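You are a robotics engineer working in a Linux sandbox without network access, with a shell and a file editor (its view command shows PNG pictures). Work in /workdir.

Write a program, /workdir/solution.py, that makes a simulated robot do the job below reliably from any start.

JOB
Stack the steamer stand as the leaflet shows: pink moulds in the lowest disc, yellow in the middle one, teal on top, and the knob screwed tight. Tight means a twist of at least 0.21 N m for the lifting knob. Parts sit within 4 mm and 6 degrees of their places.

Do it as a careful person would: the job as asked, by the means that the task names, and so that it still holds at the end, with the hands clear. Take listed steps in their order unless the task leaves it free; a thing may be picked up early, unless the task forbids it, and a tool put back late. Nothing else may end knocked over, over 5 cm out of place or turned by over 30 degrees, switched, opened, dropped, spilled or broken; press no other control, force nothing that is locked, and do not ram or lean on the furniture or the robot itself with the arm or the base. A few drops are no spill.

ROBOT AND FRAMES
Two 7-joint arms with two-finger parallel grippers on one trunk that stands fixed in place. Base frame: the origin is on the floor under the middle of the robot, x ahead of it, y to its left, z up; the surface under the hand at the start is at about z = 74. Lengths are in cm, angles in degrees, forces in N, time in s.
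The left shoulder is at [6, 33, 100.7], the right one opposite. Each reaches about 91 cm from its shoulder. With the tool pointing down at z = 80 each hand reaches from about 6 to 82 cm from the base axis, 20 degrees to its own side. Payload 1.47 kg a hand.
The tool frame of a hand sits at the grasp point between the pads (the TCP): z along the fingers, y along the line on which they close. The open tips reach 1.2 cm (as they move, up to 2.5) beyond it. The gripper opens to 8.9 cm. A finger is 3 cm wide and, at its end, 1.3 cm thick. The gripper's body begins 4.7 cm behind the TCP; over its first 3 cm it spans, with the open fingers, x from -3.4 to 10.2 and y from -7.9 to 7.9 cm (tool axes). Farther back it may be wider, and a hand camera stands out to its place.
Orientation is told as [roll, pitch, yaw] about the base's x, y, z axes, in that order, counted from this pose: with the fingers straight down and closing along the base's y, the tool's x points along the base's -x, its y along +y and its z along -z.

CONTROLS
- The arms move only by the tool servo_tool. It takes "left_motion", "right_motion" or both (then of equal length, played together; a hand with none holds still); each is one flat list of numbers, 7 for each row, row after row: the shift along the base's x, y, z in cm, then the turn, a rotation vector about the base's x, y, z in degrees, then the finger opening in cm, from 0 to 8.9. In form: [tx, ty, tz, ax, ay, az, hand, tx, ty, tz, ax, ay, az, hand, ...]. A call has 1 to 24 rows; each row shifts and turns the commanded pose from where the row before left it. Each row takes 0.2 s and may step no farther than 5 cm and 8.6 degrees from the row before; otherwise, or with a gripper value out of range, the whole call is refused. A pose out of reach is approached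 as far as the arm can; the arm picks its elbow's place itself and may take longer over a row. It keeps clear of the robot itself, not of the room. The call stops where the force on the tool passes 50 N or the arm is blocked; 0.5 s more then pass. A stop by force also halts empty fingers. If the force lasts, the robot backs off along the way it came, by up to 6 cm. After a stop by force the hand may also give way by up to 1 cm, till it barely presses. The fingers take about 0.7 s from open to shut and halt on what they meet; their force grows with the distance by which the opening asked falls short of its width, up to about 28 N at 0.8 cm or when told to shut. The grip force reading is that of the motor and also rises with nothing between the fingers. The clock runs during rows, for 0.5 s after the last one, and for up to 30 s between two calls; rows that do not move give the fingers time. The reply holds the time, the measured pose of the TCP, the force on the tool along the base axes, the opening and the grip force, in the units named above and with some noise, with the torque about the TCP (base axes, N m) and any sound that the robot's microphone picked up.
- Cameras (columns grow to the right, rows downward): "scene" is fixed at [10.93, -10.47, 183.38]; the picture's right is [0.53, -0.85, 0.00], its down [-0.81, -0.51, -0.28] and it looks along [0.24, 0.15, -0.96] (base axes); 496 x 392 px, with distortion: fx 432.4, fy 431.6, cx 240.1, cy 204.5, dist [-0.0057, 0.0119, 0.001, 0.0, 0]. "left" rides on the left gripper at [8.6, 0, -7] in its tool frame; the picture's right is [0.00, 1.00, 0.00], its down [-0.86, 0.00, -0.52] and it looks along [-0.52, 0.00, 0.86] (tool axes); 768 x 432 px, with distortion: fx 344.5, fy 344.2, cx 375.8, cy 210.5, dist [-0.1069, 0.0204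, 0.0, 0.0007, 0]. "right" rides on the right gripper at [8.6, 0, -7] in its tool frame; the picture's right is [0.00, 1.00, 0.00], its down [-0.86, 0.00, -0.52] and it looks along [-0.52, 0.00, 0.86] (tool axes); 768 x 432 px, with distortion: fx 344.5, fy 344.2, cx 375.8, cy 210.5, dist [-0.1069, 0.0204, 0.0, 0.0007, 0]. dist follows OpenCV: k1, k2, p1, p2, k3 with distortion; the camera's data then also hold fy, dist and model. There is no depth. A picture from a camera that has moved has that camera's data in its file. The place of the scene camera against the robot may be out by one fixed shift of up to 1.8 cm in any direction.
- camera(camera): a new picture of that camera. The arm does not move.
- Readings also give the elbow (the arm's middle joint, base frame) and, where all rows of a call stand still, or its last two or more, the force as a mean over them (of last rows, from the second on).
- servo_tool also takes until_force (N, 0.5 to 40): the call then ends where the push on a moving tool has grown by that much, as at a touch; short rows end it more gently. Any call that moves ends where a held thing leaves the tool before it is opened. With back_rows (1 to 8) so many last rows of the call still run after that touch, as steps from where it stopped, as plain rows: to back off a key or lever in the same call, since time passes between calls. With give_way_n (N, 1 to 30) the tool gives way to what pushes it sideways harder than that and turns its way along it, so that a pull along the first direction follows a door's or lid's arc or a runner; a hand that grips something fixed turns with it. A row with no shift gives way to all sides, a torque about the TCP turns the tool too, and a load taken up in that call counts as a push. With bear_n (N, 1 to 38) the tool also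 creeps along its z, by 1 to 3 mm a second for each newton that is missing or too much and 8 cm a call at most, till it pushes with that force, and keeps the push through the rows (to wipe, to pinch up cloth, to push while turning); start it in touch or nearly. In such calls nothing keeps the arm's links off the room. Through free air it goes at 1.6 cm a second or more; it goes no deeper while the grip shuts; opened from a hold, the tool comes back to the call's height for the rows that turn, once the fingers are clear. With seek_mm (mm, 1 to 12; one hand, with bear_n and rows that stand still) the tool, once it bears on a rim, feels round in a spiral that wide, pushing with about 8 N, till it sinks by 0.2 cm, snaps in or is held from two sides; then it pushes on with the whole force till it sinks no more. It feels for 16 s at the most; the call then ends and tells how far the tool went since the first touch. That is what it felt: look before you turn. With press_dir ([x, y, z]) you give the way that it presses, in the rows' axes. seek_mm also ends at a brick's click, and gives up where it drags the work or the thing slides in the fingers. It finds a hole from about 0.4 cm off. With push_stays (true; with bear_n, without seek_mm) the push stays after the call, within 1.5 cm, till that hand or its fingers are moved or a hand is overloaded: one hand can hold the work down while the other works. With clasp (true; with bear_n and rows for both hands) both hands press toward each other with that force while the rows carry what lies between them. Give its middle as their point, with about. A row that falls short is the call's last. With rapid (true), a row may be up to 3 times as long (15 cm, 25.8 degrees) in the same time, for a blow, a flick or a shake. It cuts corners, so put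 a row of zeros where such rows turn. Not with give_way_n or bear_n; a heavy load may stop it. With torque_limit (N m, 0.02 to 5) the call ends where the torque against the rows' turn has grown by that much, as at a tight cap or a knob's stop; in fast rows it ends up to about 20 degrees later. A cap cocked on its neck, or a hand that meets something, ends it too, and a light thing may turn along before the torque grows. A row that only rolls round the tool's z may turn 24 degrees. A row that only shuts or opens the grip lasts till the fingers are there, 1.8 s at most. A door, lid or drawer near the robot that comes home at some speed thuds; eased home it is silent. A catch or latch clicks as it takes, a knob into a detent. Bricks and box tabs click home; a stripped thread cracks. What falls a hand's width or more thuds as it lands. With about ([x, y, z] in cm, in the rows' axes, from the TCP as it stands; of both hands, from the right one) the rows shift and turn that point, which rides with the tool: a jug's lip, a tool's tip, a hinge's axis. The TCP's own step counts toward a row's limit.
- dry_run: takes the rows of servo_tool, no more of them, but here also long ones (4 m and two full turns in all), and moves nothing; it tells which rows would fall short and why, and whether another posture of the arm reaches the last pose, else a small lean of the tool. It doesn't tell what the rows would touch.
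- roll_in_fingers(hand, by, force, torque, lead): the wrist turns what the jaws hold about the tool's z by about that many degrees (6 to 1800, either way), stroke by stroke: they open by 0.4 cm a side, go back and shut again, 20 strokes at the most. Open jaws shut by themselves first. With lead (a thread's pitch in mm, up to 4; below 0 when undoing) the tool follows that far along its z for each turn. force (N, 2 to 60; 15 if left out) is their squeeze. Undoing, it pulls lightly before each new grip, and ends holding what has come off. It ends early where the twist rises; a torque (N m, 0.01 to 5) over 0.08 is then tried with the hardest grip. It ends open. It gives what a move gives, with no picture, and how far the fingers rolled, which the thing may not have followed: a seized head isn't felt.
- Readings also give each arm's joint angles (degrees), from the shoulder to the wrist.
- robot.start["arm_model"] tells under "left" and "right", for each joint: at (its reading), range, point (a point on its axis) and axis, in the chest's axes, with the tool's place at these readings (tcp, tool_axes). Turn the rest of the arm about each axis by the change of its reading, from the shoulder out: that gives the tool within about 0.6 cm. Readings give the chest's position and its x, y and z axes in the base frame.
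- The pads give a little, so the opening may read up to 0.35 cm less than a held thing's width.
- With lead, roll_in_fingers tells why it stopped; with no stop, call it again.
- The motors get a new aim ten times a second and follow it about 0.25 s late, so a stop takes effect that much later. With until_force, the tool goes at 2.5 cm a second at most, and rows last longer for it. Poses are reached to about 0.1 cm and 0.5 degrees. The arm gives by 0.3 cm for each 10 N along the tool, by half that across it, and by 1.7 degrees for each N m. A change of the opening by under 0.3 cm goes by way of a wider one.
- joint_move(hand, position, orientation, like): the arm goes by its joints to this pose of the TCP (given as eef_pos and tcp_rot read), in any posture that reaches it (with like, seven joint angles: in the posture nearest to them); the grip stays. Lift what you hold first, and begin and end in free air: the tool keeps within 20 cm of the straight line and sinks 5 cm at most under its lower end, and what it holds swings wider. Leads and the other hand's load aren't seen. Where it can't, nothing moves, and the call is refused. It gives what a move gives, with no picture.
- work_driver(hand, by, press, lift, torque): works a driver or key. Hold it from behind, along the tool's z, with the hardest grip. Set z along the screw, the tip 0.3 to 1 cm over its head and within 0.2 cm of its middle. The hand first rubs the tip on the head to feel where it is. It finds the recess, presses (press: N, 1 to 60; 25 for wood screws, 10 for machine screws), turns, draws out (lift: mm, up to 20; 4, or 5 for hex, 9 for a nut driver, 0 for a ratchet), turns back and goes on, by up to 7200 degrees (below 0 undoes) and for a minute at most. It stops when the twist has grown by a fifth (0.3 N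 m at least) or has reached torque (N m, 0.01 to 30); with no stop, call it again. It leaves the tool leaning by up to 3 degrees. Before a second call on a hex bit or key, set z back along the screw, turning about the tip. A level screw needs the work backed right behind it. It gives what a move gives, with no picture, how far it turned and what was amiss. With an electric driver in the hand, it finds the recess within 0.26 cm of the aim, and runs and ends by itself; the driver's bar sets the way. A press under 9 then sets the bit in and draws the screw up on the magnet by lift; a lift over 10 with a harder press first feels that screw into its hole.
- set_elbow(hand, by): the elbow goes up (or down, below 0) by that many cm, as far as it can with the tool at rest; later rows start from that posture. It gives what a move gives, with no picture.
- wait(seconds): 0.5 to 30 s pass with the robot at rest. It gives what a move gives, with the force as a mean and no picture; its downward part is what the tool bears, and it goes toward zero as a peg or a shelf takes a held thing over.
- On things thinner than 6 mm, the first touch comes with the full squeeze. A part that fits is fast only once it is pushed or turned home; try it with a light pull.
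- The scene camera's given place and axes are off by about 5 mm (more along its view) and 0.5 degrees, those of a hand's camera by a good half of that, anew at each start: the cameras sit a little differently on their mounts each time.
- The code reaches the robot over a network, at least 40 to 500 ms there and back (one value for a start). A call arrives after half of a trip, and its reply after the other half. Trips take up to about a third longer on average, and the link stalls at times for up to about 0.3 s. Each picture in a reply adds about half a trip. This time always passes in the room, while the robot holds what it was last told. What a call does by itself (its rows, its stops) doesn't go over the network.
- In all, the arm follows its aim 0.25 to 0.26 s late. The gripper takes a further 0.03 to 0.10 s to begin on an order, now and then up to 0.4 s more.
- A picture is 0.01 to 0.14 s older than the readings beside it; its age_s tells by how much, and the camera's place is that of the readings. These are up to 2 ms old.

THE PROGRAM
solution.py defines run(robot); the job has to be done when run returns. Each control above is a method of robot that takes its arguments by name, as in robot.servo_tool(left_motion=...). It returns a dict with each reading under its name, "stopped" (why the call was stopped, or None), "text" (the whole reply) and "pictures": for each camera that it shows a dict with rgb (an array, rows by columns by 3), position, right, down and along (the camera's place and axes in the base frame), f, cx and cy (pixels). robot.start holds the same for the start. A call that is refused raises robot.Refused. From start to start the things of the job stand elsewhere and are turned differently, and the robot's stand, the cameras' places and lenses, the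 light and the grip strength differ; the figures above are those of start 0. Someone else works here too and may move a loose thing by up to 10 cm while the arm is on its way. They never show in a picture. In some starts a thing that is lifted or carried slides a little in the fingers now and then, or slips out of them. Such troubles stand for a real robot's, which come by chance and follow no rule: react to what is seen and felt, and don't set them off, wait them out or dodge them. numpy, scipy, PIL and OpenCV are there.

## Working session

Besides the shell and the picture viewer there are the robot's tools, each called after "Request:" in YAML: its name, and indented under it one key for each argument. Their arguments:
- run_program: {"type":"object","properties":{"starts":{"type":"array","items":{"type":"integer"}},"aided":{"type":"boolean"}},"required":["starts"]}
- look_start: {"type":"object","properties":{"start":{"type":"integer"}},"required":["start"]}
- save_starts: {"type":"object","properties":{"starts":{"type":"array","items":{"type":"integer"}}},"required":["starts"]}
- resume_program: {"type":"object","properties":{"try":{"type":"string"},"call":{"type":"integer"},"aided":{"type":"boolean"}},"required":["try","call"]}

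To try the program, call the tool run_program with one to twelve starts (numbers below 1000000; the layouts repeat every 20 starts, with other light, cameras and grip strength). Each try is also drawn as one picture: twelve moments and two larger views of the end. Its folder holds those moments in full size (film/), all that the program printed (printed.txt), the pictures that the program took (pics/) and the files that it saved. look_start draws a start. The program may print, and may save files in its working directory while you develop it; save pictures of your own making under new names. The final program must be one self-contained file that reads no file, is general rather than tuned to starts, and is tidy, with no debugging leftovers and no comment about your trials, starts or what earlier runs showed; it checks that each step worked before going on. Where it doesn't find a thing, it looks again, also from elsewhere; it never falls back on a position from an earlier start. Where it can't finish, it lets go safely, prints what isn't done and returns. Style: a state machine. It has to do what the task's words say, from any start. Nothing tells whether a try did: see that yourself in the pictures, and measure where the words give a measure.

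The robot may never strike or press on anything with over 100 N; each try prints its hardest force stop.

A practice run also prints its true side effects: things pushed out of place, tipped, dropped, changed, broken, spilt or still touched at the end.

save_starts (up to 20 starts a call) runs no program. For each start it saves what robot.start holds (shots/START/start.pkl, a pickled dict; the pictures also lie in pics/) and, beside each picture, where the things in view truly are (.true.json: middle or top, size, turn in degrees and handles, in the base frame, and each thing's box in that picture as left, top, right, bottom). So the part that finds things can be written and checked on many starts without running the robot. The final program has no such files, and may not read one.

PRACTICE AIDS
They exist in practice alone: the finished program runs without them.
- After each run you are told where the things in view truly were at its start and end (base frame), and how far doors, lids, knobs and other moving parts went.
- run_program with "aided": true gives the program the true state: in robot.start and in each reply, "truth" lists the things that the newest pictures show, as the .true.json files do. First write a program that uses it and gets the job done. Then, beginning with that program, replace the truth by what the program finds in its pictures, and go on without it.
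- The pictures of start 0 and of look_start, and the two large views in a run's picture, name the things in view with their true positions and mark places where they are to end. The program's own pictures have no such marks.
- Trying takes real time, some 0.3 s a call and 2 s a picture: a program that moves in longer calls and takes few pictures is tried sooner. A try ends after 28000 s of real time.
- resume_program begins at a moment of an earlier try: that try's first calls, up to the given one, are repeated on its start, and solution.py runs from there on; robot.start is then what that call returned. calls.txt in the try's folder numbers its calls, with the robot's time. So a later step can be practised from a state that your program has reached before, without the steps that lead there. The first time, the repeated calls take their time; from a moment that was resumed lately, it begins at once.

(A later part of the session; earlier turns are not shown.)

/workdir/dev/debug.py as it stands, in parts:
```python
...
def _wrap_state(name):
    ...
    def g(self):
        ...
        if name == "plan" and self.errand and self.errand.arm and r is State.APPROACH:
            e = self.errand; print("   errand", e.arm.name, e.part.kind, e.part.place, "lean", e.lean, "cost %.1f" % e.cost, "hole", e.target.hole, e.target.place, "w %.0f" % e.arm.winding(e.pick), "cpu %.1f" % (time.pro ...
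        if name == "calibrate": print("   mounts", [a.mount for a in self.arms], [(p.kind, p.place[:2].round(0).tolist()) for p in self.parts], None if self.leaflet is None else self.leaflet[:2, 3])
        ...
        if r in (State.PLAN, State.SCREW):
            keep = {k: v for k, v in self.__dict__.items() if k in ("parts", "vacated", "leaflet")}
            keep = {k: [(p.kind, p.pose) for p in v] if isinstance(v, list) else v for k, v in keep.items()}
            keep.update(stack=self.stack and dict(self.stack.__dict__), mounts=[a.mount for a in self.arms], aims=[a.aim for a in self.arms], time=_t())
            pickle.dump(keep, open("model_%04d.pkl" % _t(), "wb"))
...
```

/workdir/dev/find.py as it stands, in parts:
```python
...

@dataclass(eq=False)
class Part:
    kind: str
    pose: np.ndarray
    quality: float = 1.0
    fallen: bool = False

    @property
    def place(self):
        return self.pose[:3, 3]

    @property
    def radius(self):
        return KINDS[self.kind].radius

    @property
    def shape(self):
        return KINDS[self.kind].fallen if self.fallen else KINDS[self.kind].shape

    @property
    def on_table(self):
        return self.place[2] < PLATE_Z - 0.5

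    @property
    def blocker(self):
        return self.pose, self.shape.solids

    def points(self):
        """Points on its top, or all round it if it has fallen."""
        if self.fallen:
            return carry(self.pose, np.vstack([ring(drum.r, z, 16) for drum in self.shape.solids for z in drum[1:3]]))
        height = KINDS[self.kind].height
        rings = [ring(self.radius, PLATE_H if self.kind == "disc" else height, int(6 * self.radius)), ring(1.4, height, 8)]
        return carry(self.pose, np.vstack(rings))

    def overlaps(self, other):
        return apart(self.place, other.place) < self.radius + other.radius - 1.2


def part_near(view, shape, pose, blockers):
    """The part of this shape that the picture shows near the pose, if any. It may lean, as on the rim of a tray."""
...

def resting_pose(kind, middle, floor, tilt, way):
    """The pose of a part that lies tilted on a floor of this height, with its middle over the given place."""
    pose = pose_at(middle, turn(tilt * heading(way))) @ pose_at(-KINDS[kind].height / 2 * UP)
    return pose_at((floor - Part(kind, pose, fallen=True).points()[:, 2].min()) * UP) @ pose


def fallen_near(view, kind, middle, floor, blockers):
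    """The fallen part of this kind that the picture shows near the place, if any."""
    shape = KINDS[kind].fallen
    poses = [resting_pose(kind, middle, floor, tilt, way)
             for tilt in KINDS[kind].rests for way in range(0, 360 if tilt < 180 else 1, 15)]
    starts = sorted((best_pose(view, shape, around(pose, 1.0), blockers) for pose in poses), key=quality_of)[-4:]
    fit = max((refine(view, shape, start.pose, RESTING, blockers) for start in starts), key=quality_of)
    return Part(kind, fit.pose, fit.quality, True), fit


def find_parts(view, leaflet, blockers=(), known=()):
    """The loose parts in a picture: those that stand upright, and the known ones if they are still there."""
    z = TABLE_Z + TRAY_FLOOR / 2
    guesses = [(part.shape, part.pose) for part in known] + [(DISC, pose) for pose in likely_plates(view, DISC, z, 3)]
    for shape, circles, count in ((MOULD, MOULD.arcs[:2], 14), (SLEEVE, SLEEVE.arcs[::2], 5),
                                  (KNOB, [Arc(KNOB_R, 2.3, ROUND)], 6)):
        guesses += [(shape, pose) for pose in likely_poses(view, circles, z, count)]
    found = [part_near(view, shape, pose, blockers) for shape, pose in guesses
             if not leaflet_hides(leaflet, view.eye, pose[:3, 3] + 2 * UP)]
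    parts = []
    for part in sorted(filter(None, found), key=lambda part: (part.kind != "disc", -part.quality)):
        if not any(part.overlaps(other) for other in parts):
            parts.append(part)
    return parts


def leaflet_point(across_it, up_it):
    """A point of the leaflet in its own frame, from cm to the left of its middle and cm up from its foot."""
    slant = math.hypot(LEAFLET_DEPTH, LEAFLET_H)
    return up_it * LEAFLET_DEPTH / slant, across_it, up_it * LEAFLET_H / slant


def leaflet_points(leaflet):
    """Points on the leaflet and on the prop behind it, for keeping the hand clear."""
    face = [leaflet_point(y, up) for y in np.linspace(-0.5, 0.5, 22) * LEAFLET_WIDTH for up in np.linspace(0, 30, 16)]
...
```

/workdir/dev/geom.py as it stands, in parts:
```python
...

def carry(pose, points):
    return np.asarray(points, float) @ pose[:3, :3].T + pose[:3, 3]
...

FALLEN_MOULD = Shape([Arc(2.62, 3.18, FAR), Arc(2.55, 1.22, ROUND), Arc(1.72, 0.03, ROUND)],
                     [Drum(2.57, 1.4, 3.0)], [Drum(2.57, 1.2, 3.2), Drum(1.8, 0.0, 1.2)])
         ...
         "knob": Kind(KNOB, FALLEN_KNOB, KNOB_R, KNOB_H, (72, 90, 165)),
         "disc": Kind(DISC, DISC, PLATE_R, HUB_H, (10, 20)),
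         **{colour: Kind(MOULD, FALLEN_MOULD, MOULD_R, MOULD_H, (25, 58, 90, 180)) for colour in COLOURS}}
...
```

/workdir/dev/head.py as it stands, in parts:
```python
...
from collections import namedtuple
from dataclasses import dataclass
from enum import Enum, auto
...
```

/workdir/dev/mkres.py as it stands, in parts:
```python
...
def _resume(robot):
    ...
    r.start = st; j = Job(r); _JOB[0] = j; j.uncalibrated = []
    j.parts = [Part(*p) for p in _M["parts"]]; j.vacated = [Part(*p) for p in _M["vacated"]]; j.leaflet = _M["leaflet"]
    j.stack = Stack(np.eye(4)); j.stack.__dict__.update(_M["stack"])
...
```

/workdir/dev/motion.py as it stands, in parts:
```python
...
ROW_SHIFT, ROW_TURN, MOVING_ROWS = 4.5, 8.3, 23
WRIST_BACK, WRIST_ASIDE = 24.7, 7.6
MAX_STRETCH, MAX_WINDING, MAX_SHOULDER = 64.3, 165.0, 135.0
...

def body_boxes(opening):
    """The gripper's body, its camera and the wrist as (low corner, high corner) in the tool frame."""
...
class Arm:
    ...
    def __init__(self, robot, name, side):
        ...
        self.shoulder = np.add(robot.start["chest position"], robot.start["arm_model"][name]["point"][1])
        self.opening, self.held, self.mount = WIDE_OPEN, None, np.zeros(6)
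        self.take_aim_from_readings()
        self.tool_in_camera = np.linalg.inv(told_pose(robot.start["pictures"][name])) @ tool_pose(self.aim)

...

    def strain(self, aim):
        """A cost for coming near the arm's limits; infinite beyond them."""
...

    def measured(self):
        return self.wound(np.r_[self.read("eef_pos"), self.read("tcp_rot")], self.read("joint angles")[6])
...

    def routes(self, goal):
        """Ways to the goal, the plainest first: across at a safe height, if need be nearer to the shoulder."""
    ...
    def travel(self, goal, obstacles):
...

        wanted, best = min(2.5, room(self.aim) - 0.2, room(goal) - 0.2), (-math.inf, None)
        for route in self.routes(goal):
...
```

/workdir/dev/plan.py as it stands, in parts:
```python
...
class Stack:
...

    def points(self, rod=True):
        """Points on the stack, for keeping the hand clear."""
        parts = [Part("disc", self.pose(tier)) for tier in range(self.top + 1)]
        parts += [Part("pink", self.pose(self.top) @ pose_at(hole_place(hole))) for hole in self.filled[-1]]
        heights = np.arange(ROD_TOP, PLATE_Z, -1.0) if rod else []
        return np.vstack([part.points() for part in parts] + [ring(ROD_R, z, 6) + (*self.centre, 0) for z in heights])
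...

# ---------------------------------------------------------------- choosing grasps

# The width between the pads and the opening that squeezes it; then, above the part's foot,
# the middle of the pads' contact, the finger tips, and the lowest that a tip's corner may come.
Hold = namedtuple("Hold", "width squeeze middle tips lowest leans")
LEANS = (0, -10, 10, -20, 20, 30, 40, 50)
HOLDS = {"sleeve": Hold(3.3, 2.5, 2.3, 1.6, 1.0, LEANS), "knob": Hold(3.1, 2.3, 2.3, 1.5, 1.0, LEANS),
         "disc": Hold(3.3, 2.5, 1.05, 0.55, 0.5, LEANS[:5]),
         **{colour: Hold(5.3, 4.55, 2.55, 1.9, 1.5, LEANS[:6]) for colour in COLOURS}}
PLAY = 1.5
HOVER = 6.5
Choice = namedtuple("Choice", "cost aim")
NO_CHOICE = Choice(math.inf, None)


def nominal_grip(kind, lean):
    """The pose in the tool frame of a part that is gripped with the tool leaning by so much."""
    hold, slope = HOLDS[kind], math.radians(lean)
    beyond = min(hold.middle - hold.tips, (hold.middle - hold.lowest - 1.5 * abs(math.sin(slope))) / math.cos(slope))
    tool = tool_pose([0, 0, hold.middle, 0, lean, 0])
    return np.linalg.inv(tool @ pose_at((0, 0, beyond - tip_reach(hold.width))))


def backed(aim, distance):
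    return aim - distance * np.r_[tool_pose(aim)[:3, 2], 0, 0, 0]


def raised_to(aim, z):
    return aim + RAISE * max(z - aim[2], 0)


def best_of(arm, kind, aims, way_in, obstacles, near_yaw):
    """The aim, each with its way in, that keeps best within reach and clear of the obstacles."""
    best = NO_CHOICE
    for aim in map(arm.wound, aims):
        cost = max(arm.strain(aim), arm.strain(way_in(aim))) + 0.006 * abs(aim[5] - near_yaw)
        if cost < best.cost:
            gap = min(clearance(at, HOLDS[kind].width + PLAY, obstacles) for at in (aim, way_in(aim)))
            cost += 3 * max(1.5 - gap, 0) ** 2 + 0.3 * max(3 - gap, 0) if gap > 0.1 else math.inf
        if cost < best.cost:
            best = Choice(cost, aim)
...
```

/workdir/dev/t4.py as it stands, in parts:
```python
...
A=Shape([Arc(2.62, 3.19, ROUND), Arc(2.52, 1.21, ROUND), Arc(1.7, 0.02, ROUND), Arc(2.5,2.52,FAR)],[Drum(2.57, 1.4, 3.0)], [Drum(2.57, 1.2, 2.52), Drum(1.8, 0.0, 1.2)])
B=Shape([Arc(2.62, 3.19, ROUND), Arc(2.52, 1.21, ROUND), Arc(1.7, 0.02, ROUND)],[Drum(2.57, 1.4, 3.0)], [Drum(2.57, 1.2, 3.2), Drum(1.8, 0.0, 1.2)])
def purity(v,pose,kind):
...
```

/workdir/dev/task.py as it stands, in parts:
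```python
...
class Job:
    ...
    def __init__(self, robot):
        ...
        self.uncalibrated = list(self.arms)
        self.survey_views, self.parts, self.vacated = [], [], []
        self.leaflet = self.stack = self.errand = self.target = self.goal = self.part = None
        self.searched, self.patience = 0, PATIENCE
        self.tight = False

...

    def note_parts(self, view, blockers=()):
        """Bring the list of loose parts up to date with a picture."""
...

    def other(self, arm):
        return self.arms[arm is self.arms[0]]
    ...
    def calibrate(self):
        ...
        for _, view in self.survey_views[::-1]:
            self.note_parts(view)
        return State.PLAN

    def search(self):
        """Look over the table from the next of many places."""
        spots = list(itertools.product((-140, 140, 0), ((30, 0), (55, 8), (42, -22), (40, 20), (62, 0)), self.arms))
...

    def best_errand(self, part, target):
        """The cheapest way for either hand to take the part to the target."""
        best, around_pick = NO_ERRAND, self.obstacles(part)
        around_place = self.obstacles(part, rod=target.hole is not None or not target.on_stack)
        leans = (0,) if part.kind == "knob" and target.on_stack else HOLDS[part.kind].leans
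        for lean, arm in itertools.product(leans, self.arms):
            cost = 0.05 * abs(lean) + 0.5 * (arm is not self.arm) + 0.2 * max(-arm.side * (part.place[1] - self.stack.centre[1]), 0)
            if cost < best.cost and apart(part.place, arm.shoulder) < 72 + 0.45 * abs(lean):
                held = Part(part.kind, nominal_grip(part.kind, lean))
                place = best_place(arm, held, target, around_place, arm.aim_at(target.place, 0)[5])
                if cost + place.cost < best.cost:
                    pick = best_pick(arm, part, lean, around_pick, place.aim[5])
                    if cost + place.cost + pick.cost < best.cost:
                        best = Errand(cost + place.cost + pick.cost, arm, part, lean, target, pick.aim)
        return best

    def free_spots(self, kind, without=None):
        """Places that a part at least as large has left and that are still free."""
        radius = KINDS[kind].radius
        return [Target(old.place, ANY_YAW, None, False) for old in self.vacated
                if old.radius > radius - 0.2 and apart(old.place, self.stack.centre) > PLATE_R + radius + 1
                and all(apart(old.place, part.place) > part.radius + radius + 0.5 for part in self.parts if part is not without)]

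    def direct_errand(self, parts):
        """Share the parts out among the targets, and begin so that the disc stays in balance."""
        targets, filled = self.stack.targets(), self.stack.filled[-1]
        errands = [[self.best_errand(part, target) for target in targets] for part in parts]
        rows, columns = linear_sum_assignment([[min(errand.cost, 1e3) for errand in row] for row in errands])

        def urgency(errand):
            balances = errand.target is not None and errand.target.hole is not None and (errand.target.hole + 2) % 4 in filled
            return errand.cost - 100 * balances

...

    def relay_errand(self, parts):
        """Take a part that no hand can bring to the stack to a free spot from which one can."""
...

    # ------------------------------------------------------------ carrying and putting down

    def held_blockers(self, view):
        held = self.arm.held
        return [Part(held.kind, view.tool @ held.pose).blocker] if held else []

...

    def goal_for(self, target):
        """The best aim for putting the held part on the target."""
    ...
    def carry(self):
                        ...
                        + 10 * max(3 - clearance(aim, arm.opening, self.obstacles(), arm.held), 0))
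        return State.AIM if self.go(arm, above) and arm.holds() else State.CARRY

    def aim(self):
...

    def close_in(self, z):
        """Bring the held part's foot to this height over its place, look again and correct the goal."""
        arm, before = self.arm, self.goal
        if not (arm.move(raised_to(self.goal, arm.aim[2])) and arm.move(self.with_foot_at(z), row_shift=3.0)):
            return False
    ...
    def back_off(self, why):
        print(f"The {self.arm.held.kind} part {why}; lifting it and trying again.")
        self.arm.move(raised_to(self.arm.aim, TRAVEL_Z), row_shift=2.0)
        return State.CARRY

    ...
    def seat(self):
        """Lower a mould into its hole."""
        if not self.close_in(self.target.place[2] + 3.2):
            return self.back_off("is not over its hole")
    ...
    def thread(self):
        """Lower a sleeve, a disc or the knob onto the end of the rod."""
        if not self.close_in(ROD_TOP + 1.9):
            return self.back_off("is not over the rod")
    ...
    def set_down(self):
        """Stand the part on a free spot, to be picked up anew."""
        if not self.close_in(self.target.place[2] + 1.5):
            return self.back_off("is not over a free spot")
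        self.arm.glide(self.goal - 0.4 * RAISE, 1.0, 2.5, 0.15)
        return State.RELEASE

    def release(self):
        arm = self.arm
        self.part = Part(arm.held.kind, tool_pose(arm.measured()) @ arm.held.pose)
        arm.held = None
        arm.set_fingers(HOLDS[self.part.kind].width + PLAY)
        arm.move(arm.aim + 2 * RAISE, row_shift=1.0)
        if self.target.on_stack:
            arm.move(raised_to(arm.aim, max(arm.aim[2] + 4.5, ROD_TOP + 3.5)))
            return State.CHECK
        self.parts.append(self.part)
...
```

```bash
cd /workdir/dev; python3 - <<'P'
from ed import *
# ---- geom
sub('geom.py','[Arc(2.62, 3.18, FAR), Arc(2.55, 1.22, ROUND), Arc(1.72, 0.03, ROUND)]','[Arc(2.62, 3.19, ROUND), Arc(2.52, 1.21, ROUND), Arc(1.7, 0.02, ROUND)]')
sub('geom.py','HUB_H, (10, 20)),','HUB_H, ()),')
# ---- vision
sub('vision.py','''"pose quality share")
NO_FIT = Fit(np.eye(4), 0.0, 0.0)''','''"pose quality share count")
NO_FIT = Fit(np.eye(4), 0.0, 0.0, 0)''')
sub('vision.py','''    return fit.quality

''','''    return fit.quality


def evidence_of(fit):
    return fit.quality * fit.count

''')
sub('vision.py','return Fit(pose, 0.0, line.share)','return Fit(pose, 0.0, line.share, 0)')
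sub('vision.py','np.minimum(weights / 0.5, 1))), line.share)','np.minimum(weights / 0.5, 1))), line.share, len(agree))')
sub('vision.py','float(matches.max()), line.share)','float(matches.max()), line.share, len(line.points))')
# ---- find
between('find.py','@dataclass(eq=False)','def part_near(','''@dataclass(eq=False)
class Part:
    kind: str
    pose: np.ndarray
    quality: float = 1.0
    fallen: bool = False

    @property
    def place(self):
        return self.pose[:3, 3]

    @property
    def middle(self):
        return carry(self.pose, KINDS[self.kind].height / 2 * UP)

    @property
    def radius(self):
        return KINDS[self.kind].radius

    @property
    def shape(self):
        return KINDS[self.kind].fallen if self.fallen else KINDS[self.kind].shape

    @property
    def blocker(self):
        return self.pose, self.shape.solids

    @property
    def tilt(self):
        """How far it is from standing; a sleeve stands on either end."""
        return abs(wrap(tilt_of(self.pose), 180)) if self.kind == "sleeve" else tilt_of(self.pose)

    def moved(self, by):
        return replace(self, pose=by @ self.pose)

    def hull(self):
        drums = KINDS[self.kind].fallen.solids
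        return carry(self.pose, np.vstack([ring(drum.r, z, 16) for drum in drums for z in (drum.z0, drum.z1)]))

    def points(self):
        """Points on its top, for keeping the hand clear."""
        if self.fallen:
            return self.hull()
        height = KINDS[self.kind].height
        rim = ring(self.radius, PLATE_H if self.kind == "disc" else height, int(6 * self.radius))
        return carry(self.pose, np.vstack([rim, ring(1.4, height, 8)]))

    def overlaps(self, other):
        """Whether the two cannot both be there. A mould may stand anywhere on a disc, other parts beside its hub."""
        kinds = {self.kind, other.kind}
        if "disc" in kinds and len(kinds) > 1:
            return apart(self.middle, other.middle) < 2 * HUB_R - 0.5
        return apart(self.middle, other.middle) < self.radius + other.radius - 1.4


''')
sub('head.py','import dataclass','import dataclass, replace')
between('find.py','def resting_pose(','def find_parts(','''def resting_pose(kind, middle, floor, tilt, way):
    """The pose of a part that lies tilted on a floor of this height, with its middle over the given place."""
    pose = pose_at(middle, turn(tilt * heading(way))) @ pose_at(-KINDS[kind].height / 2 * UP)
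    return pose_at((floor - Part(kind, pose).hull()[:, 2].min()) * UP) @ pose


def has_its_colour(view, part, blockers):
    inside = np.vstack([ring(0.6 * part.radius, z, 12) for z in (1.6, 2.2, 2.8)])
    if part.kind in COLOURS:
        colours = view.colours(part.hull() * 0.9 + part.middle * 0.1, blockers)
        return len(colours) > 20 and colour_masks(colours)[part.kind].mean() > 0.4
    colours = view.colours(carry(part.pose, inside), blockers)
    if len(colours) < 12 or any(mask.mean() > 0.3 for mask in colour_masks(colours).values()):
        return False
    light = np.median(colours) / view.level
    return light > 0.5 if part.kind == "sleeve" else light < 0.45


def fallen_near(view, kind, middle, floor, blockers):
    """The part of this kind that the picture shows near the place, however it lies, if there is one."""
    shape = KINDS[kind].fallen
    poses = [resting_pose(kind, middle, floor, tilt, way)
             for tilt in (0, *KINDS[kind].rests) for way in range(0, 360 if 0 < tilt < 180 else 1, 15)]
    starts = sorted((best_pose(view, shape, around(pose, 1.0), blockers) for pose in poses), key=evidence_of)
    fit = max((refine(view, shape, start.pose, RESTING, blockers) for start in starts[-8:]), key=evidence_of)
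    part = Part(kind, fit.pose, fit.quality, tilt_of(fit.pose) > 30)
    return part if fit.quality > 0.5 and fit.share > 0.6 and has_its_colour(view, part, blockers) else None


def find_fallen(view, kind, floor, blockers, unexplained):
    """Parts of one kind that have come to rest anyhow on a floor, at places that are still unexplained."""
    if kind == "disc":
        poses = [pose for rise in (1.5, 3.2) for pose in likely_plates(view, DISC, floor + rise, 2)]
        found = [part_near(view, DISC, pose, blockers) for pose in poses if unexplained(pose[:3, 3])]
    else:
        middles = filter(unexplained, likely_blobs(view, kind, floor + KINDS[kind].radius))
        found = [fallen_near(view, kind, middle, floor, blockers) for middle in itertools.islice(middles, 4)]
    return sorted(filter(None, found), key=quality_of)


''')
sub('find.py','''def leaflet_point(across''','''def flat_places(views, corners):
    """Places between the corners round which the pictures show no strong edge, such as a tray's rim."""
    x, y = np.meshgrid(*(np.arange(low - 4, high + 4, CELL) for low, high in zip(corners.min(0), corners.max(0))))
    points = np.dstack([x, y, np.full_like(x, TABLE_Z + TRAY_FLOOR / 2)])
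    edges = weights = 1e-9
    for view in views:
        pixels = view.project(points)
        weight = view.shows_room(pixels) / ((points - view.eye) ** 2).sum(-1)
        edges, weights = edges + weight * sample(view.field[..., 0], pixels), weights + weight
    rough = cv2.dilate(edges / weights, cv2.getStructuringElement(cv2.MORPH_ELLIPSE, (23, 23)))
    border = cv2.convexHull(corners.astype(np.float32))
    return [place for place in points[::6, ::6][rough[::6, ::6] < 0.5]
            if cv2.pointPolygonTest(border, tuple(place[:2]), False) > 0]


def leaflet_point(across''')
# ---- motion
sub('motion.py','WRIST_BACK, WRIST_ASIDE = 24.7, 7.6','UPPER_ARM, FOREARM, FOREARM_KINK = 29.8, 35.1, 12.7\nWRIST_BACK, WRIST_ASIDE, WRIST_R = 24.7, 7.6, 7.0')
sub('motion.py','''        self.opening, self.held, self.mount = WIDE_OPEN, None, np.zeros(6)
''','''        self.opening, self.held, self.mount = WIDE_OPEN, None, np.zeros(6)
        self.failed_aims = []
''')
between('motion.py','    def strain(self','    def measured','''    def wrist(self, aim):
        """Where the wrist joint would be, and how far it would be bent; below 0 the wrist would flip."""
        along = tool_pose(aim)[:3, 2]
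        joint = behind = aim[:3] - WRIST_BACK * along
        for _ in range(3):
            length, left = np.linalg.norm(joint - self.shoulder), heading(bearing(joint - self.shoulder) + 90)
            dip = math.acos(np.clip((length ** 2 + FOREARM ** 2 - UPPER_ARM ** 2) / (2 * length * FOREARM), -1, 1))
            forearm = turn((math.degrees(dip) + FOREARM_KINK) * left) @ (joint - self.shoulder) / length
            aside = (forearm @ along) * along - forearm
            joint = behind + WRIST_ASIDE * aside / max(np.linalg.norm(aside), 1e-6)
        return joint, along @ np.cross(left, forearm) + 0.5 * abs(along @ left)

    def room(self, aim, opening, obstacles, held=None):
        """The gap round the hand; for a leaning one also round the wrist, which must stay bent as well."""
        gap = clearance(aim, opening, obstacles, held)
        if np.abs(aim[3:5]).max() < 25:
            return gap
        joint, bend = self.wrist(aim)
        return min(np.linalg.norm(obstacles - joint, axis=1).min(initial=99) - WRIST_R, 15 * bend, gap)

    def strain(self, aim):
        """A cost for coming near the arm's limits or near an aim that has failed; infinite beyond the limits."""
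        winding, stretch = abs(self.winding(aim)), self.stretch(aim)
        if winding > MAX_WINDING or stretch > MAX_STRETCH:
            return math.inf
        failures = sum(apart(aim, failed) < 2.5 and np.abs(aim - failed)[3:].max() < 20 for failed in self.failed_aims)
        return max(winding - 100, 0) / 40 + max(winding - 135, 0) / 10 + max(stretch - 60, 0) + 2 * failures

''')
between('motion.py','    def routes(self','        wanted, best','''    def way_up(self, aim, level, pull, lean):
        """From an aim up to a level, first pulled back toward the shoulder, and there leaning no more than so much."""
        back = aim - pull * np.r_[heading(bearing(aim[:3] - self.shoulder)), 0, 0, 0]
        top = raised_to(back, level)
        return [raised_to(back, min(level, aim[2] + 3))] * (pull > 0) + [top, np.r_[top[:4], np.clip(top[4], -lean, lean), top[5]]]

    def routes(self, goal):
        """Ways to the goal, the plainest first."""
        if apart(self.aim, goal) < 4 and abs(goal[5] - self.aim[5]) < 20:
            yield [goal]
        leans = (90, 20) if max(abs(self.aim[4]), abs(goal[4])) > 25 else (90,)
        for level, first, last, lean in itertools.product((TRAVEL_Z, TRAVEL_Z + 5), (0, 18), (0, 18), leans):
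            yield self.way_up(self.aim, level, first, lean) + self.way_up(goal, level, last, lean)[::-1] + [goal]

    def travel(self, goal, obstacles):
        """Go to the goal by the first route that is clear and within reach, or else by the clearest."""
        def room(aim):
            return min(self.room(aim, self.opening, obstacles, self.held), 5 * (MAX_STRETCH + 0.5 - self.stretch(aim)))

''')
sub('motion.py','''def body_boxes(''','''def backed(aim, distance):
    return aim - distance * np.r_[tool_pose(aim)[:3, 2], 0, 0, 0]


def raised_to(aim, z):
    return aim + RAISE * max(z - aim[2], 0)


def body_boxes(''')
# ---- plan
s=open('plan.py').read(); i=s.index('# ---------------------------------------------------------------- choosing grasps')
open('plan.py','w').write(s[:i]+'''# ---------------------------------------------------------------- choosing grasps

# The width between the pads; above the part's foot, the middle of the pads' contact, the finger tips
# and the lowest that a tip's corner may come; the tool's leans; the tilt from which it falls on its foot.
Hold = namedtuple("Hold", "width middle tips lowest leans safe_tilt")
LEANS = (0, -10, 10, -20, 20, 30, 40, 50)
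HOLDS = {"sleeve": Hold(3.3, 2.3, 1.6, 1.0, LEANS, 33), "knob": Hold(3.1, 2.3, 1.5, 1.0, LEANS, 13),
         "disc": Hold(3.3, 1.05, 0.55, 0.5, LEANS[:5], 30),
         **{colour: Hold(5.3, 2.55, 1.9, 1.5, LEANS[:6], 33) for colour in COLOURS}}
PITCHES = range(-30, 61, 5)
PLAY, SQUEEZE = 1.5, 0.78
HOVER = 6.5
Choice = namedtuple("Choice", "cost aim width")
NO_CHOICE = Choice(math.inf, None, 0.0)


def cost_of(option):
    return option.cost


def width_of(held):
    """How wide a part in the tool's frame is between the pads: across its wall, or from end to end."""
    return KINDS[held.kind].height if abs(held.pose[1, 2]) > 0.7 else HOLDS[held.kind].width


def in_hand(part, aim):
    return part.moved(np.linalg.inv(tool_pose(aim)))


def nominal_grip(kind, lean):
    """The pose in the tool frame of an upright part that is gripped with the tool leaning by so much."""
    hold, slope = HOLDS[kind], math.radians(lean)
    beyond = min(hold.middle - hold.tips, (hold.middle - hold.lowest - 1.5 * abs(math.sin(slope))) / math.cos(slope))
    tool = tool_pose([0, 0, hold.middle, 0, lean, 0])
    return np.linalg.inv(tool @ pose_at((0, 0, beyond - tip_reach(hold.width))))


def tilt_cost(held, pitch):
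    """A cost for how far from upright a held part would be put down at this pitch."""
    tilt = held.moved(tool_pose([0, 0, 0, 0, pitch, 0])).tilt
    return 0.1 * tilt + 10 * (tilt > HOLDS[held.kind].safe_tilt) + 0.02 * abs(pitch)


def upright_picks(part, lean):
    tool = np.linalg.inv(nominal_grip(part.kind, lean))
    aims = [aim_of(part.pose @ spun(yaw - bearing(part.pose[:3, 0])) @ tool) for yaw in ANY_YAW]
    return [Choice(0.0, aim, HOLDS[part.kind].width) for aim in aims]


def fallen_picks(part, lean):
    """Grips across a fallen part's wall, to stand it up, and by its ends, to fetch it out of a tight spot."""
    axis, wall, slope = part.pose[:3, 2], part.shape.walls[0], math.radians(lean)
    step = 15 if axis[2] < -0.98 else 90 if abs(axis[2]) < 0.25 else 180
    for yaw in bearing(axis) + np.arange(0, 360, step):
        by_ends = abs(heading(yaw + 90) @ axis) > 0.7
        aim = np.r_[part.middle if by_ends else carry(part.pose, (wall.z0 + wall.z1) / 2 * UP), 0, lean, yaw]
        width, height = width_of(in_hand(part, aim)), aim[2] - part.hull()[:, 2].min()
        beyond = min((height - 0.4 - 1.55 * abs(math.sin(slope))) / math.cos(slope), 0.7)
        aim = backed(aim, tip_reach(width) - beyond)
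        if beyond > -0.3:
            yield Choice(min(tilt_cost(in_hand(part, aim), pitch) for pitch in PITCHES) + 5 * by_ends, aim, width)


def set_downs(held, place):
    """Aims that bring the held part down on the place, upright or so that it may fall on its foot."""
    for pitch in PITCHES:
        part, cost = held.moved(tool_pose([0, 0, 0, 0, pitch, 0])), tilt_cost(held, pitch)
        touch = np.r_[part.middle[:2], part.hull()[:, 2].min()]
        for yaw in ANY_YAW:
            yield Choice(cost, np.r_[place - turn(yaw * UP) @ touch, 0, pitch, yaw], width_of(held))


def best_of(arm, choices, way_in, obstacles, near_yaw, bound):
    """The choice that, with its way in, keeps best within reach and clear of the obstacles, if it costs under the bound."""
    best = NO_CHOICE
    for cost, aim, width in sorted(choices, key=cost_of):
        if cost > bound:
            break
        aim = arm.wound(aim)
        cost += max(arm.strain(aim), arm.strain(way_in(aim))) + 0.006 * abs(aim[5] - near_yaw)
        if cost < bound:
            gap = min(arm.room(at, width + PLAY, obstacles) for at in (aim, way_in(aim)))
            cost += 3 * max(1.5 - gap, 0) ** 2 + 0.3 * max(3 - gap, 0) if gap > 0.1 else math.inf
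        if cost < bound:
            best, bound = Choice(cost, aim, width), cost
    return best


def best_pick(arm, part, lean, obstacles, near_yaw, bound=math.inf):
    choices = (fallen_picks if part.fallen else upright_picks)(part, lean)
    return best_of(arm, choices, lambda aim: backed(aim, HOVER), obstacles, near_yaw, bound)


def above_rod(aim, centre):
    """The aim, raised if need be so that the palm stays off the top of the rod."""
    tool = tool_pose(aim)
    depth = carry(np.linalg.inv(tool), (*centre, ROD_TOP))[2]
    return aim + RAISE * max(-PALM + 0.45 - depth, 0) / -tool[2, 2]


def best_place(arm, held, target, obstacles, near_yaw, bound=math.inf):
    if target.on_stack:
        aims = [holding_aim(held.pose, target.place, yaw) for yaw in target.yaws]
        aims = [above_rod(aim, target.place[:2]) for aim in aims] if target.hole is None else aims
        choices = [Choice(0.0, aim, width_of(held)) for aim in aims]
    else:
        choices = set_downs(held, target.place)
    return best_of(arm, choices, lambda aim: raised_to(aim, TRAVEL_Z), obstacles, near_yaw, bound)
''')
sub('plan.py','''    def points(self, rod=True):
        """Points on the stack, for keeping the hand clear."""
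        parts = [Part("disc", self.pose(tier)) for tier in range(self.top + 1)]
        parts += [Part("pink", self.pose(self.top) @ pose_at(hole_place(hole))) for hole in self.filled[-1]]
''','''    def moulds(self):
        """The moulds in the top tier."""
        return [Part(COLOURS[self.top], self.pose(self.top) @ pose_at(hole_place(hole))) for hole in self.filled[-1]]

    def covers(self, place):
        return apart(place, self.centre) < PLATE_R

    def points(self, rod=True):
        """Points on the stack, for keeping the hand clear."""
        parts = [Part("disc", self.pose(tier)) for tier in range(self.top + 1)] + self.moulds()
''')
# ---- task
sub('task.py','self.survey_views, self.parts, self.vacated = [], [], []','self.survey_views, self.parts, self.flats = [], [], []')
between('task.py','    def note_parts(','    def other(','''    def fallen_parts(self, view, kind, blockers, upright):
        """Parts of this kind that lie anyhow on the table or on the top tier, where nothing upright is plain to see."""
        stack, found = self.stack, []
        explained = [part for part in upright if part.quality > 0.7] + stack.moulds()

        def unexplained(place, on_stack):
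            probe = Part(kind, pose_at(place - KINDS[kind].height / 2 * UP))
            return (stack.covers(place) == on_stack and np.linalg.norm(place - view.eye) < 50
                    and view.sees(place[None], blockers)[0] and not leaflet_hides(self.leaflet, view.eye, place)
                    and not any(probe.overlaps(part) for part in explained))

        plate = stack.pose(stack.top)[2, 3] + PLATE_H
        for floor in [TABLE_Z + TRAY_FLOOR / 2] + [plate, plate + MOULD_H - MOULD_FOOT] * (kind != "disc"):
            found += find_fallen(view, kind, floor, blockers, lambda place: unexplained(place, floor >= plate))
        return [part for part in found if part.fallen or not any(part.overlaps(other) for other in upright)]

    def note_parts(self, view, blockers=()):
        """Bring the list of loose parts up to date with a picture."""
        blockers = [*blockers, *self.stack.blockers()]

        def in_sight(part):
            near = np.linalg.norm(part.place - view.eye) < 36 and not leaflet_hides(self.leaflet, view.eye, part.place)
            return view.sees(part.points(), blockers).mean() if near else 0.0

        known = [part for part in self.parts if in_sight(part) > 0.3]
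        upright = [part for part in find_parts(view, self.leaflet, blockers, [part for part in known if not part.fallen])
                   if not (self.stack.covers(part.place) and part.place[2] < PLATE_Z - 0.5)]
        kinds = {self.stack.needs(), *(part.kind for part in known if part.fallen)}
        self.parts = [part for part in self.parts if in_sight(part) < 0.9]
        for part in upright + [part for kind in kinds for part in self.fallen_parts(view, kind, blockers, upright)]:
            rivals = [old for old in self.parts if old.overlaps(part)]
            if part.kind == "disc" or all(old.kind != "disc" for old in rivals):
                self.parts = [old for old in self.parts if old not in rivals] + [part]

    def go(self, arm, goal):
        """Send a hand somewhere, with the other one out of its way."""
        other = self.other(arm)
        if apart(other.aim, goal) < 42 or other.aim[1] * other.side < 20:
            self.park(other)
        self.arm, obstacles = arm, self.obstacles()
        arrived = arm.travel(goal, obstacles)
        if arm.cramped():
            arm.unwind(goal, obstacles)
            arrived = arm.travel(goal, obstacles)
        return arrived

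''')
sub('task.py','''            self.note_parts(view)
        return State.PLAN
''','''            self.note_parts(view)
        corners = np.array([self.stack.centre] + [part.place[:2] for part in self.parts])
        self.flats = [(place, MOULD_R) for place in flat_places([view for _, view in self.survey_views], corners)]
        return State.PLAN
''')
between('task.py','    def best_errand(','    def direct_errand','''    def best_errand(self, part, target):
        """The cheapest way for either hand to take an upright part to the target."""
        best, around_pick = NO_ERRAND, self.obstacles(part)
        around_place = self.obstacles(part, rod=target.hole is not None or not target.on_stack)
        leans = (0,) if part.kind == "knob" and target.on_stack else HOLDS[part.kind].leans
        for lean, arm in itertools.product(leans, self.arms):
            crossing = max(-arm.side * (part.place[1] - self.stack.centre[1]), 0)
            cost = 0.05 * abs(lean) + 0.5 * (arm is not self.arm) + 0.2 * crossing
            if cost < best.cost and apart(part.place, arm.shoulder) < 72 + 0.45 * abs(lean):
                held = Part(part.kind, nominal_grip(part.kind, lean))
                place = best_place(arm, held, target, around_place, arm.aim_at(target.place, 0)[5], best.cost - cost)
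                if place is not NO_CHOICE:
                    pick = best_pick(arm, part, lean, around_pick, place.aim[5], best.cost - cost - place.cost)
                    best = min(best, Errand(cost + place.cost + pick.cost, arm, part, lean, target, pick), key=cost_of)
        return best

    def room_at(self, place, kind, without=None):
        """The gap that a part of this kind would leave to its neighbours at a place on the table."""
        gaps = [apart(place, part.middle) - part.radius for part in self.parts if part is not without]
        return min(gaps + [apart(place, self.stack.centre) - PLATE_R]) - KINDS[kind].radius

    def free_spots(self, kind, without=None):
        """Flat places within easy reach that have room for the part, the roomiest first and none close to another."""
        places = [place for place, radius in self.flats if radius > KINDS[kind].radius - 0.2
                  and min(apart(place, arm.shoulder) for arm in self.arms) < 65]
        spots = []
        for place in sorted(places, key=lambda place: -self.room_at(place, kind, without)):
            if self.room_at(place, kind, without) > 0.8 and all(apart(place, spot.place) > 6 for spot in spots):
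                spots.append(Target(place, ANY_YAW, None, False))
        return spots[:16]

''')
between('task.py','    def relay_errand(','    # ------------------------------------------------------------ carrying','''    def relay_errand(self, part):
        """Take a part that no hand can bring to the stack to a free spot from which one can."""
        best = NO_ERRAND
        for spot in self.free_spots(part.kind, part):
            there = Part(part.kind, pose_at(spot.place))
            onward = min(self.best_errand(there, target).cost for target in self.stack.targets())
            if onward < best.cost:
                errand = self.best_errand(part, spot)
                best = min(best, errand._replace(cost=errand.cost + onward), key=cost_of)
        return best

    def righting_errand(self, part):
        """Take a fallen part to a free spot and put it down as nearly upright as can be."""
        best, obstacles = NO_ERRAND, self.obstacles(part)
        picks = [Errand(pick.cost, arm, part, lean, None, pick) for arm in self.arms for lean in PITCHES[::2]
                 for pick in [best_pick(arm, part, lean, obstacles, arm.aim_at(part.place, 0)[5])]]
        for errand, spot in itertools.product(sorted(picks, key=cost_of)[:4], self.free_spots(part.kind, part)):
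            cost = errand.cost + 0.3 * max(5 - self.room_at(spot.place, part.kind, part), 0)
            if cost < best.cost:
                aim = errand.pick.aim
                place = best_place(errand.arm, in_hand(part, aim), spot, obstacles, aim[5], best.cost - cost)
                best = min(best, errand._replace(cost=cost + place.cost, target=spot), key=cost_of)
        return best

    def plan(self):
        parts = [part for part in self.parts if part.kind == self.stack.needs()]
        parts = [part for part in parts if self.stack.covers(part.middle)] or parts
        upright = [part for part in parts if not part.fallen]
        self.errand = self.direct_errand(upright) if upright else NO_ERRAND
        if self.errand.cost > 12:
            detours = [self.righting_errand(part) if part.fallen else self.relay_errand(part) for part in parts]
            self.errand = min([self.errand, *detours], key=cost_of)
        return State.APPROACH if self.errand.cost < math.inf else State.SEARCH

    # ------------------------------------------------------------ picking up

    def approach(self):
        """Hover over the part and see exactly where it is now."""
        arm, part, pick = self.errand.arm, self.errand.part, self.errand.pick
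        arm.opening = pick.width + PLAY
        if not self.go(arm, backed(pick.aim, HOVER)):
            arm.failed_aims.append(pick.aim)
            return State.PLAN
        self.note_parts(arm.look())
        self.parts = [other for other in self.parts if other is not part]
        for self.part in self.parts:
            if self.part.kind == part.kind and self.part.fallen == part.fallen and apart(self.part.middle, part.middle) < 2:
                return State.GRASP
        print(f"The {part.kind} part is not as it was seen; looking for it again.")
        return State.PLAN

    def grasp(self):
        arm, part = self.arm, self.part
        _, aim, width = best_pick(arm, part, self.errand.lean, self.obstacles(part), arm.aim[5])
        if width != self.errand.pick.width or abs(aim[5] - arm.aim[5]) > (20 if part.fallen else 50):
            return State.PLAN
        way_in = backed(aim, 1.0) - aim
        if arm.move(backed(aim, HOVER)):
            arm.glide(aim, 2.2, 5.0, 0.5, way_in)
        if (arm.measured() - aim) @ way_in < 0.5:
            arm.set_fingers(width - SQUEEZE)
        if not (arm.holds() and abs(arm.read("opening") - width) < 0.6):
            print(f"No good grip on the {part.kind} part; trying again.")
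            arm.failed_aims.append(aim)
            arm.set_fingers(width + PLAY)
            arm.move(backed(arm.aim, HOVER))
            return State.PLAN
        arm.held, self.target = in_hand(part, arm.measured()), self.errand.target
        self.parts.remove(part)
        if tilt_of(part.pose) < 1 and not self.stack.covers(part.place):
            self.flats.append((part.place, part.radius))
        arm.move(arm.aim + 3.5 * RAISE, row_shift=1.5)
        return State.CARRY

''')
sub('task.py','return [Part(held.kind, view.tool @ held.pose).blocker] if held else []','return [held.moved(view.tool).blocker] if held else []')
between('task.py','    def goal_for(','    def carry(','''    def goal_for(self, target, bound):
        """The best aim for putting the held part on the target."""
        arm, held = self.arm, self.arm.held
        if held.kind == "knob" and target.on_stack and (np.abs(held.pose[:2, 3]).max() > 0.4 or held.pose[2, 2] > -0.997):
            return NO_CHOICE
        if held.kind == "disc" and target.on_stack:
            turned = bearing((tool_pose(holding_aim(held.pose, target.place, 0)) @ held.pose)[:3, 0])
            target = target._replace(yaws=[self.stack.proper_turn(self.stack.top + 1) - turned + 90 * k for k in range(4)])
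        obstacles = self.obstacles(rod=target.hole is not None or not target.on_stack)
        return best_place(arm, held, target, obstacles, arm.aim[5], bound)

    def choose_goal(self):
        """Keep to the target if the held part can be put there; else take another hole or a free spot."""
        kind = self.arm.held.kind
        if self.target.on_stack:
            groups = [[self.stack.target(self.target.hole)], self.stack.targets()]
        else:
            groups = [[self.target] * (self.room_at(self.target.place, kind) > 0.4)]
        for targets in [*groups, self.free_spots(kind)]:
            best = NO_CHOICE
            for target in targets:
                if (choice := self.goal_for(target, best.cost)) is not NO_CHOICE:
                    best, self.target, self.goal = choice, target, choice.aim
            if best is not NO_CHOICE:
                return True
        return False

''')
sub('task.py','''        return State.AIM if self.go(arm, above) and arm.holds() else State.CARRY
''','''        if self.go(arm, above) and arm.holds():
            return State.AIM
        arm.failed_aims += [self.goal] * arm.holds()
        return State.CARRY
''')
sub('task.py','''    def close_in(self, z):
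        """Bring the held part's foot to this height over its place, look again and correct the goal."""''','''    def close_in(self, hover):
        """Come down to an aim over the goal, look again and correct the goal."""''')
sub('task.py','arm.move(self.with_foot_at(z), row_shift=3.0)','arm.move(hover, row_shift=3.0)')
sub('task.py','self.close_in(self.target.place[2] + 3.2)','self.close_in(self.goal + 3.2 * RAISE)')
sub('task.py','self.close_in(ROD_TOP + 1.9)','self.close_in(self.with_foot_at(ROD_TOP + 1.9))')
sub('task.py','self.close_in(self.target.place[2] + 1.5)','self.close_in(self.goal + 2.0 * RAISE)')
sub('task.py','self.arm.glide(self.goal - 0.4 * RAISE, 1.0, 2.5, 0.15)','self.arm.glide(self.goal - 0.6 * RAISE, 1.0, 3.0, 0.15)')
sub('task.py','''        self.arm.move(raised_to(self.arm.aim, TRAVEL_Z), row_shift=2.0)
''','''        self.arm.failed_aims.append(self.goal)
        self.arm.move(raised_to(self.arm.aim, TRAVEL_Z), row_shift=2.0)
''')
between('task.py','    def release(self):','    def see_placed','''    def release(self):
        arm = self.arm
        held, arm.held = arm.held, None
        self.part = held.moved(tool_pose(arm.measured()))
        arm.set_fingers(width_of(held) + PLAY)
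        arm.move(arm.aim + 2 * RAISE, row_shift=1.0)
        if self.target.on_stack:
            arm.move(raised_to(arm.aim, max(arm.aim[2] + 4.5, ROD_TOP + 3.5)))
            return State.CHECK
        if self.part.tilt < HOLDS[held.kind].safe_tilt:
            self.part = Part(held.kind, pose_at(self.target.place, turn(bearing(self.part.pose[:3, 0]) * UP)))
        self.parts.append(self.part)
        return State.PLAN

''')
sub('task.py','arm.set_fingers(hold.squeeze)','arm.set_fingers(hold.width - SQUEEZE)')
sub('task.py','''            self.searched, self.patience = 0, PATIENCE
            return State.TURN_DISC''','''            self.searched, self.patience, arm.failed_aims = 0, PATIENCE, []
            return State.TURN_DISC''')
between('task.py','    def give_up(','    def clear(','''    def give_up(self):
        """Put down what is in the hand, on a free spot if there is one, and tell what is left to do."""
        print(f"Not done: stopped at the {self.stack.needs() + ' part' if self.stack else 'stand'}.")
        arm = self.arm
        if arm.held:
            self.target = Target(np.r_[self.stack.centre, TABLE_Z], ANY_YAW, None, False)
            if self.choose_goal():
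                self.go(arm, self.goal + 2.0 * RAISE)
            lowest = arm.held.moved(tool_pose(arm.aim)).hull()[:, 2].min()
            arm.glide(arm.aim + (TABLE_Z - 0.5 - lowest) * RAISE, 3.0, 4.0, 0.3)
            self.release()
        return State.CLEAR

''')
P
sed -i 's/e.arm.winding(e.pick)/e.arm.winding(e.pick.aim)/; s/("parts", "vacated", "leaflet")/("parts", "leaflet")/; s/keep = {k: \[(p.kind, p.pose) for p in v\]/keep = {k: [(p.kind, p.pose, p.quality, p.fallen) for p in v]/; s/keep.update(stack=/keep.update(flats=self.flats, stack=/' debug.py
sed -i 's/j.vacated = \[Part(\*p) for p in _M\["vacated"\]\]/j.flats = _M["flats"]/' mkres.py
grep -n "on_table\|vacated\|\.squeeze" *.py | grep -v "^sol_\|^find_old" ; cd ..; dev/build.sh debug
```

```text
1864 solution.py
```

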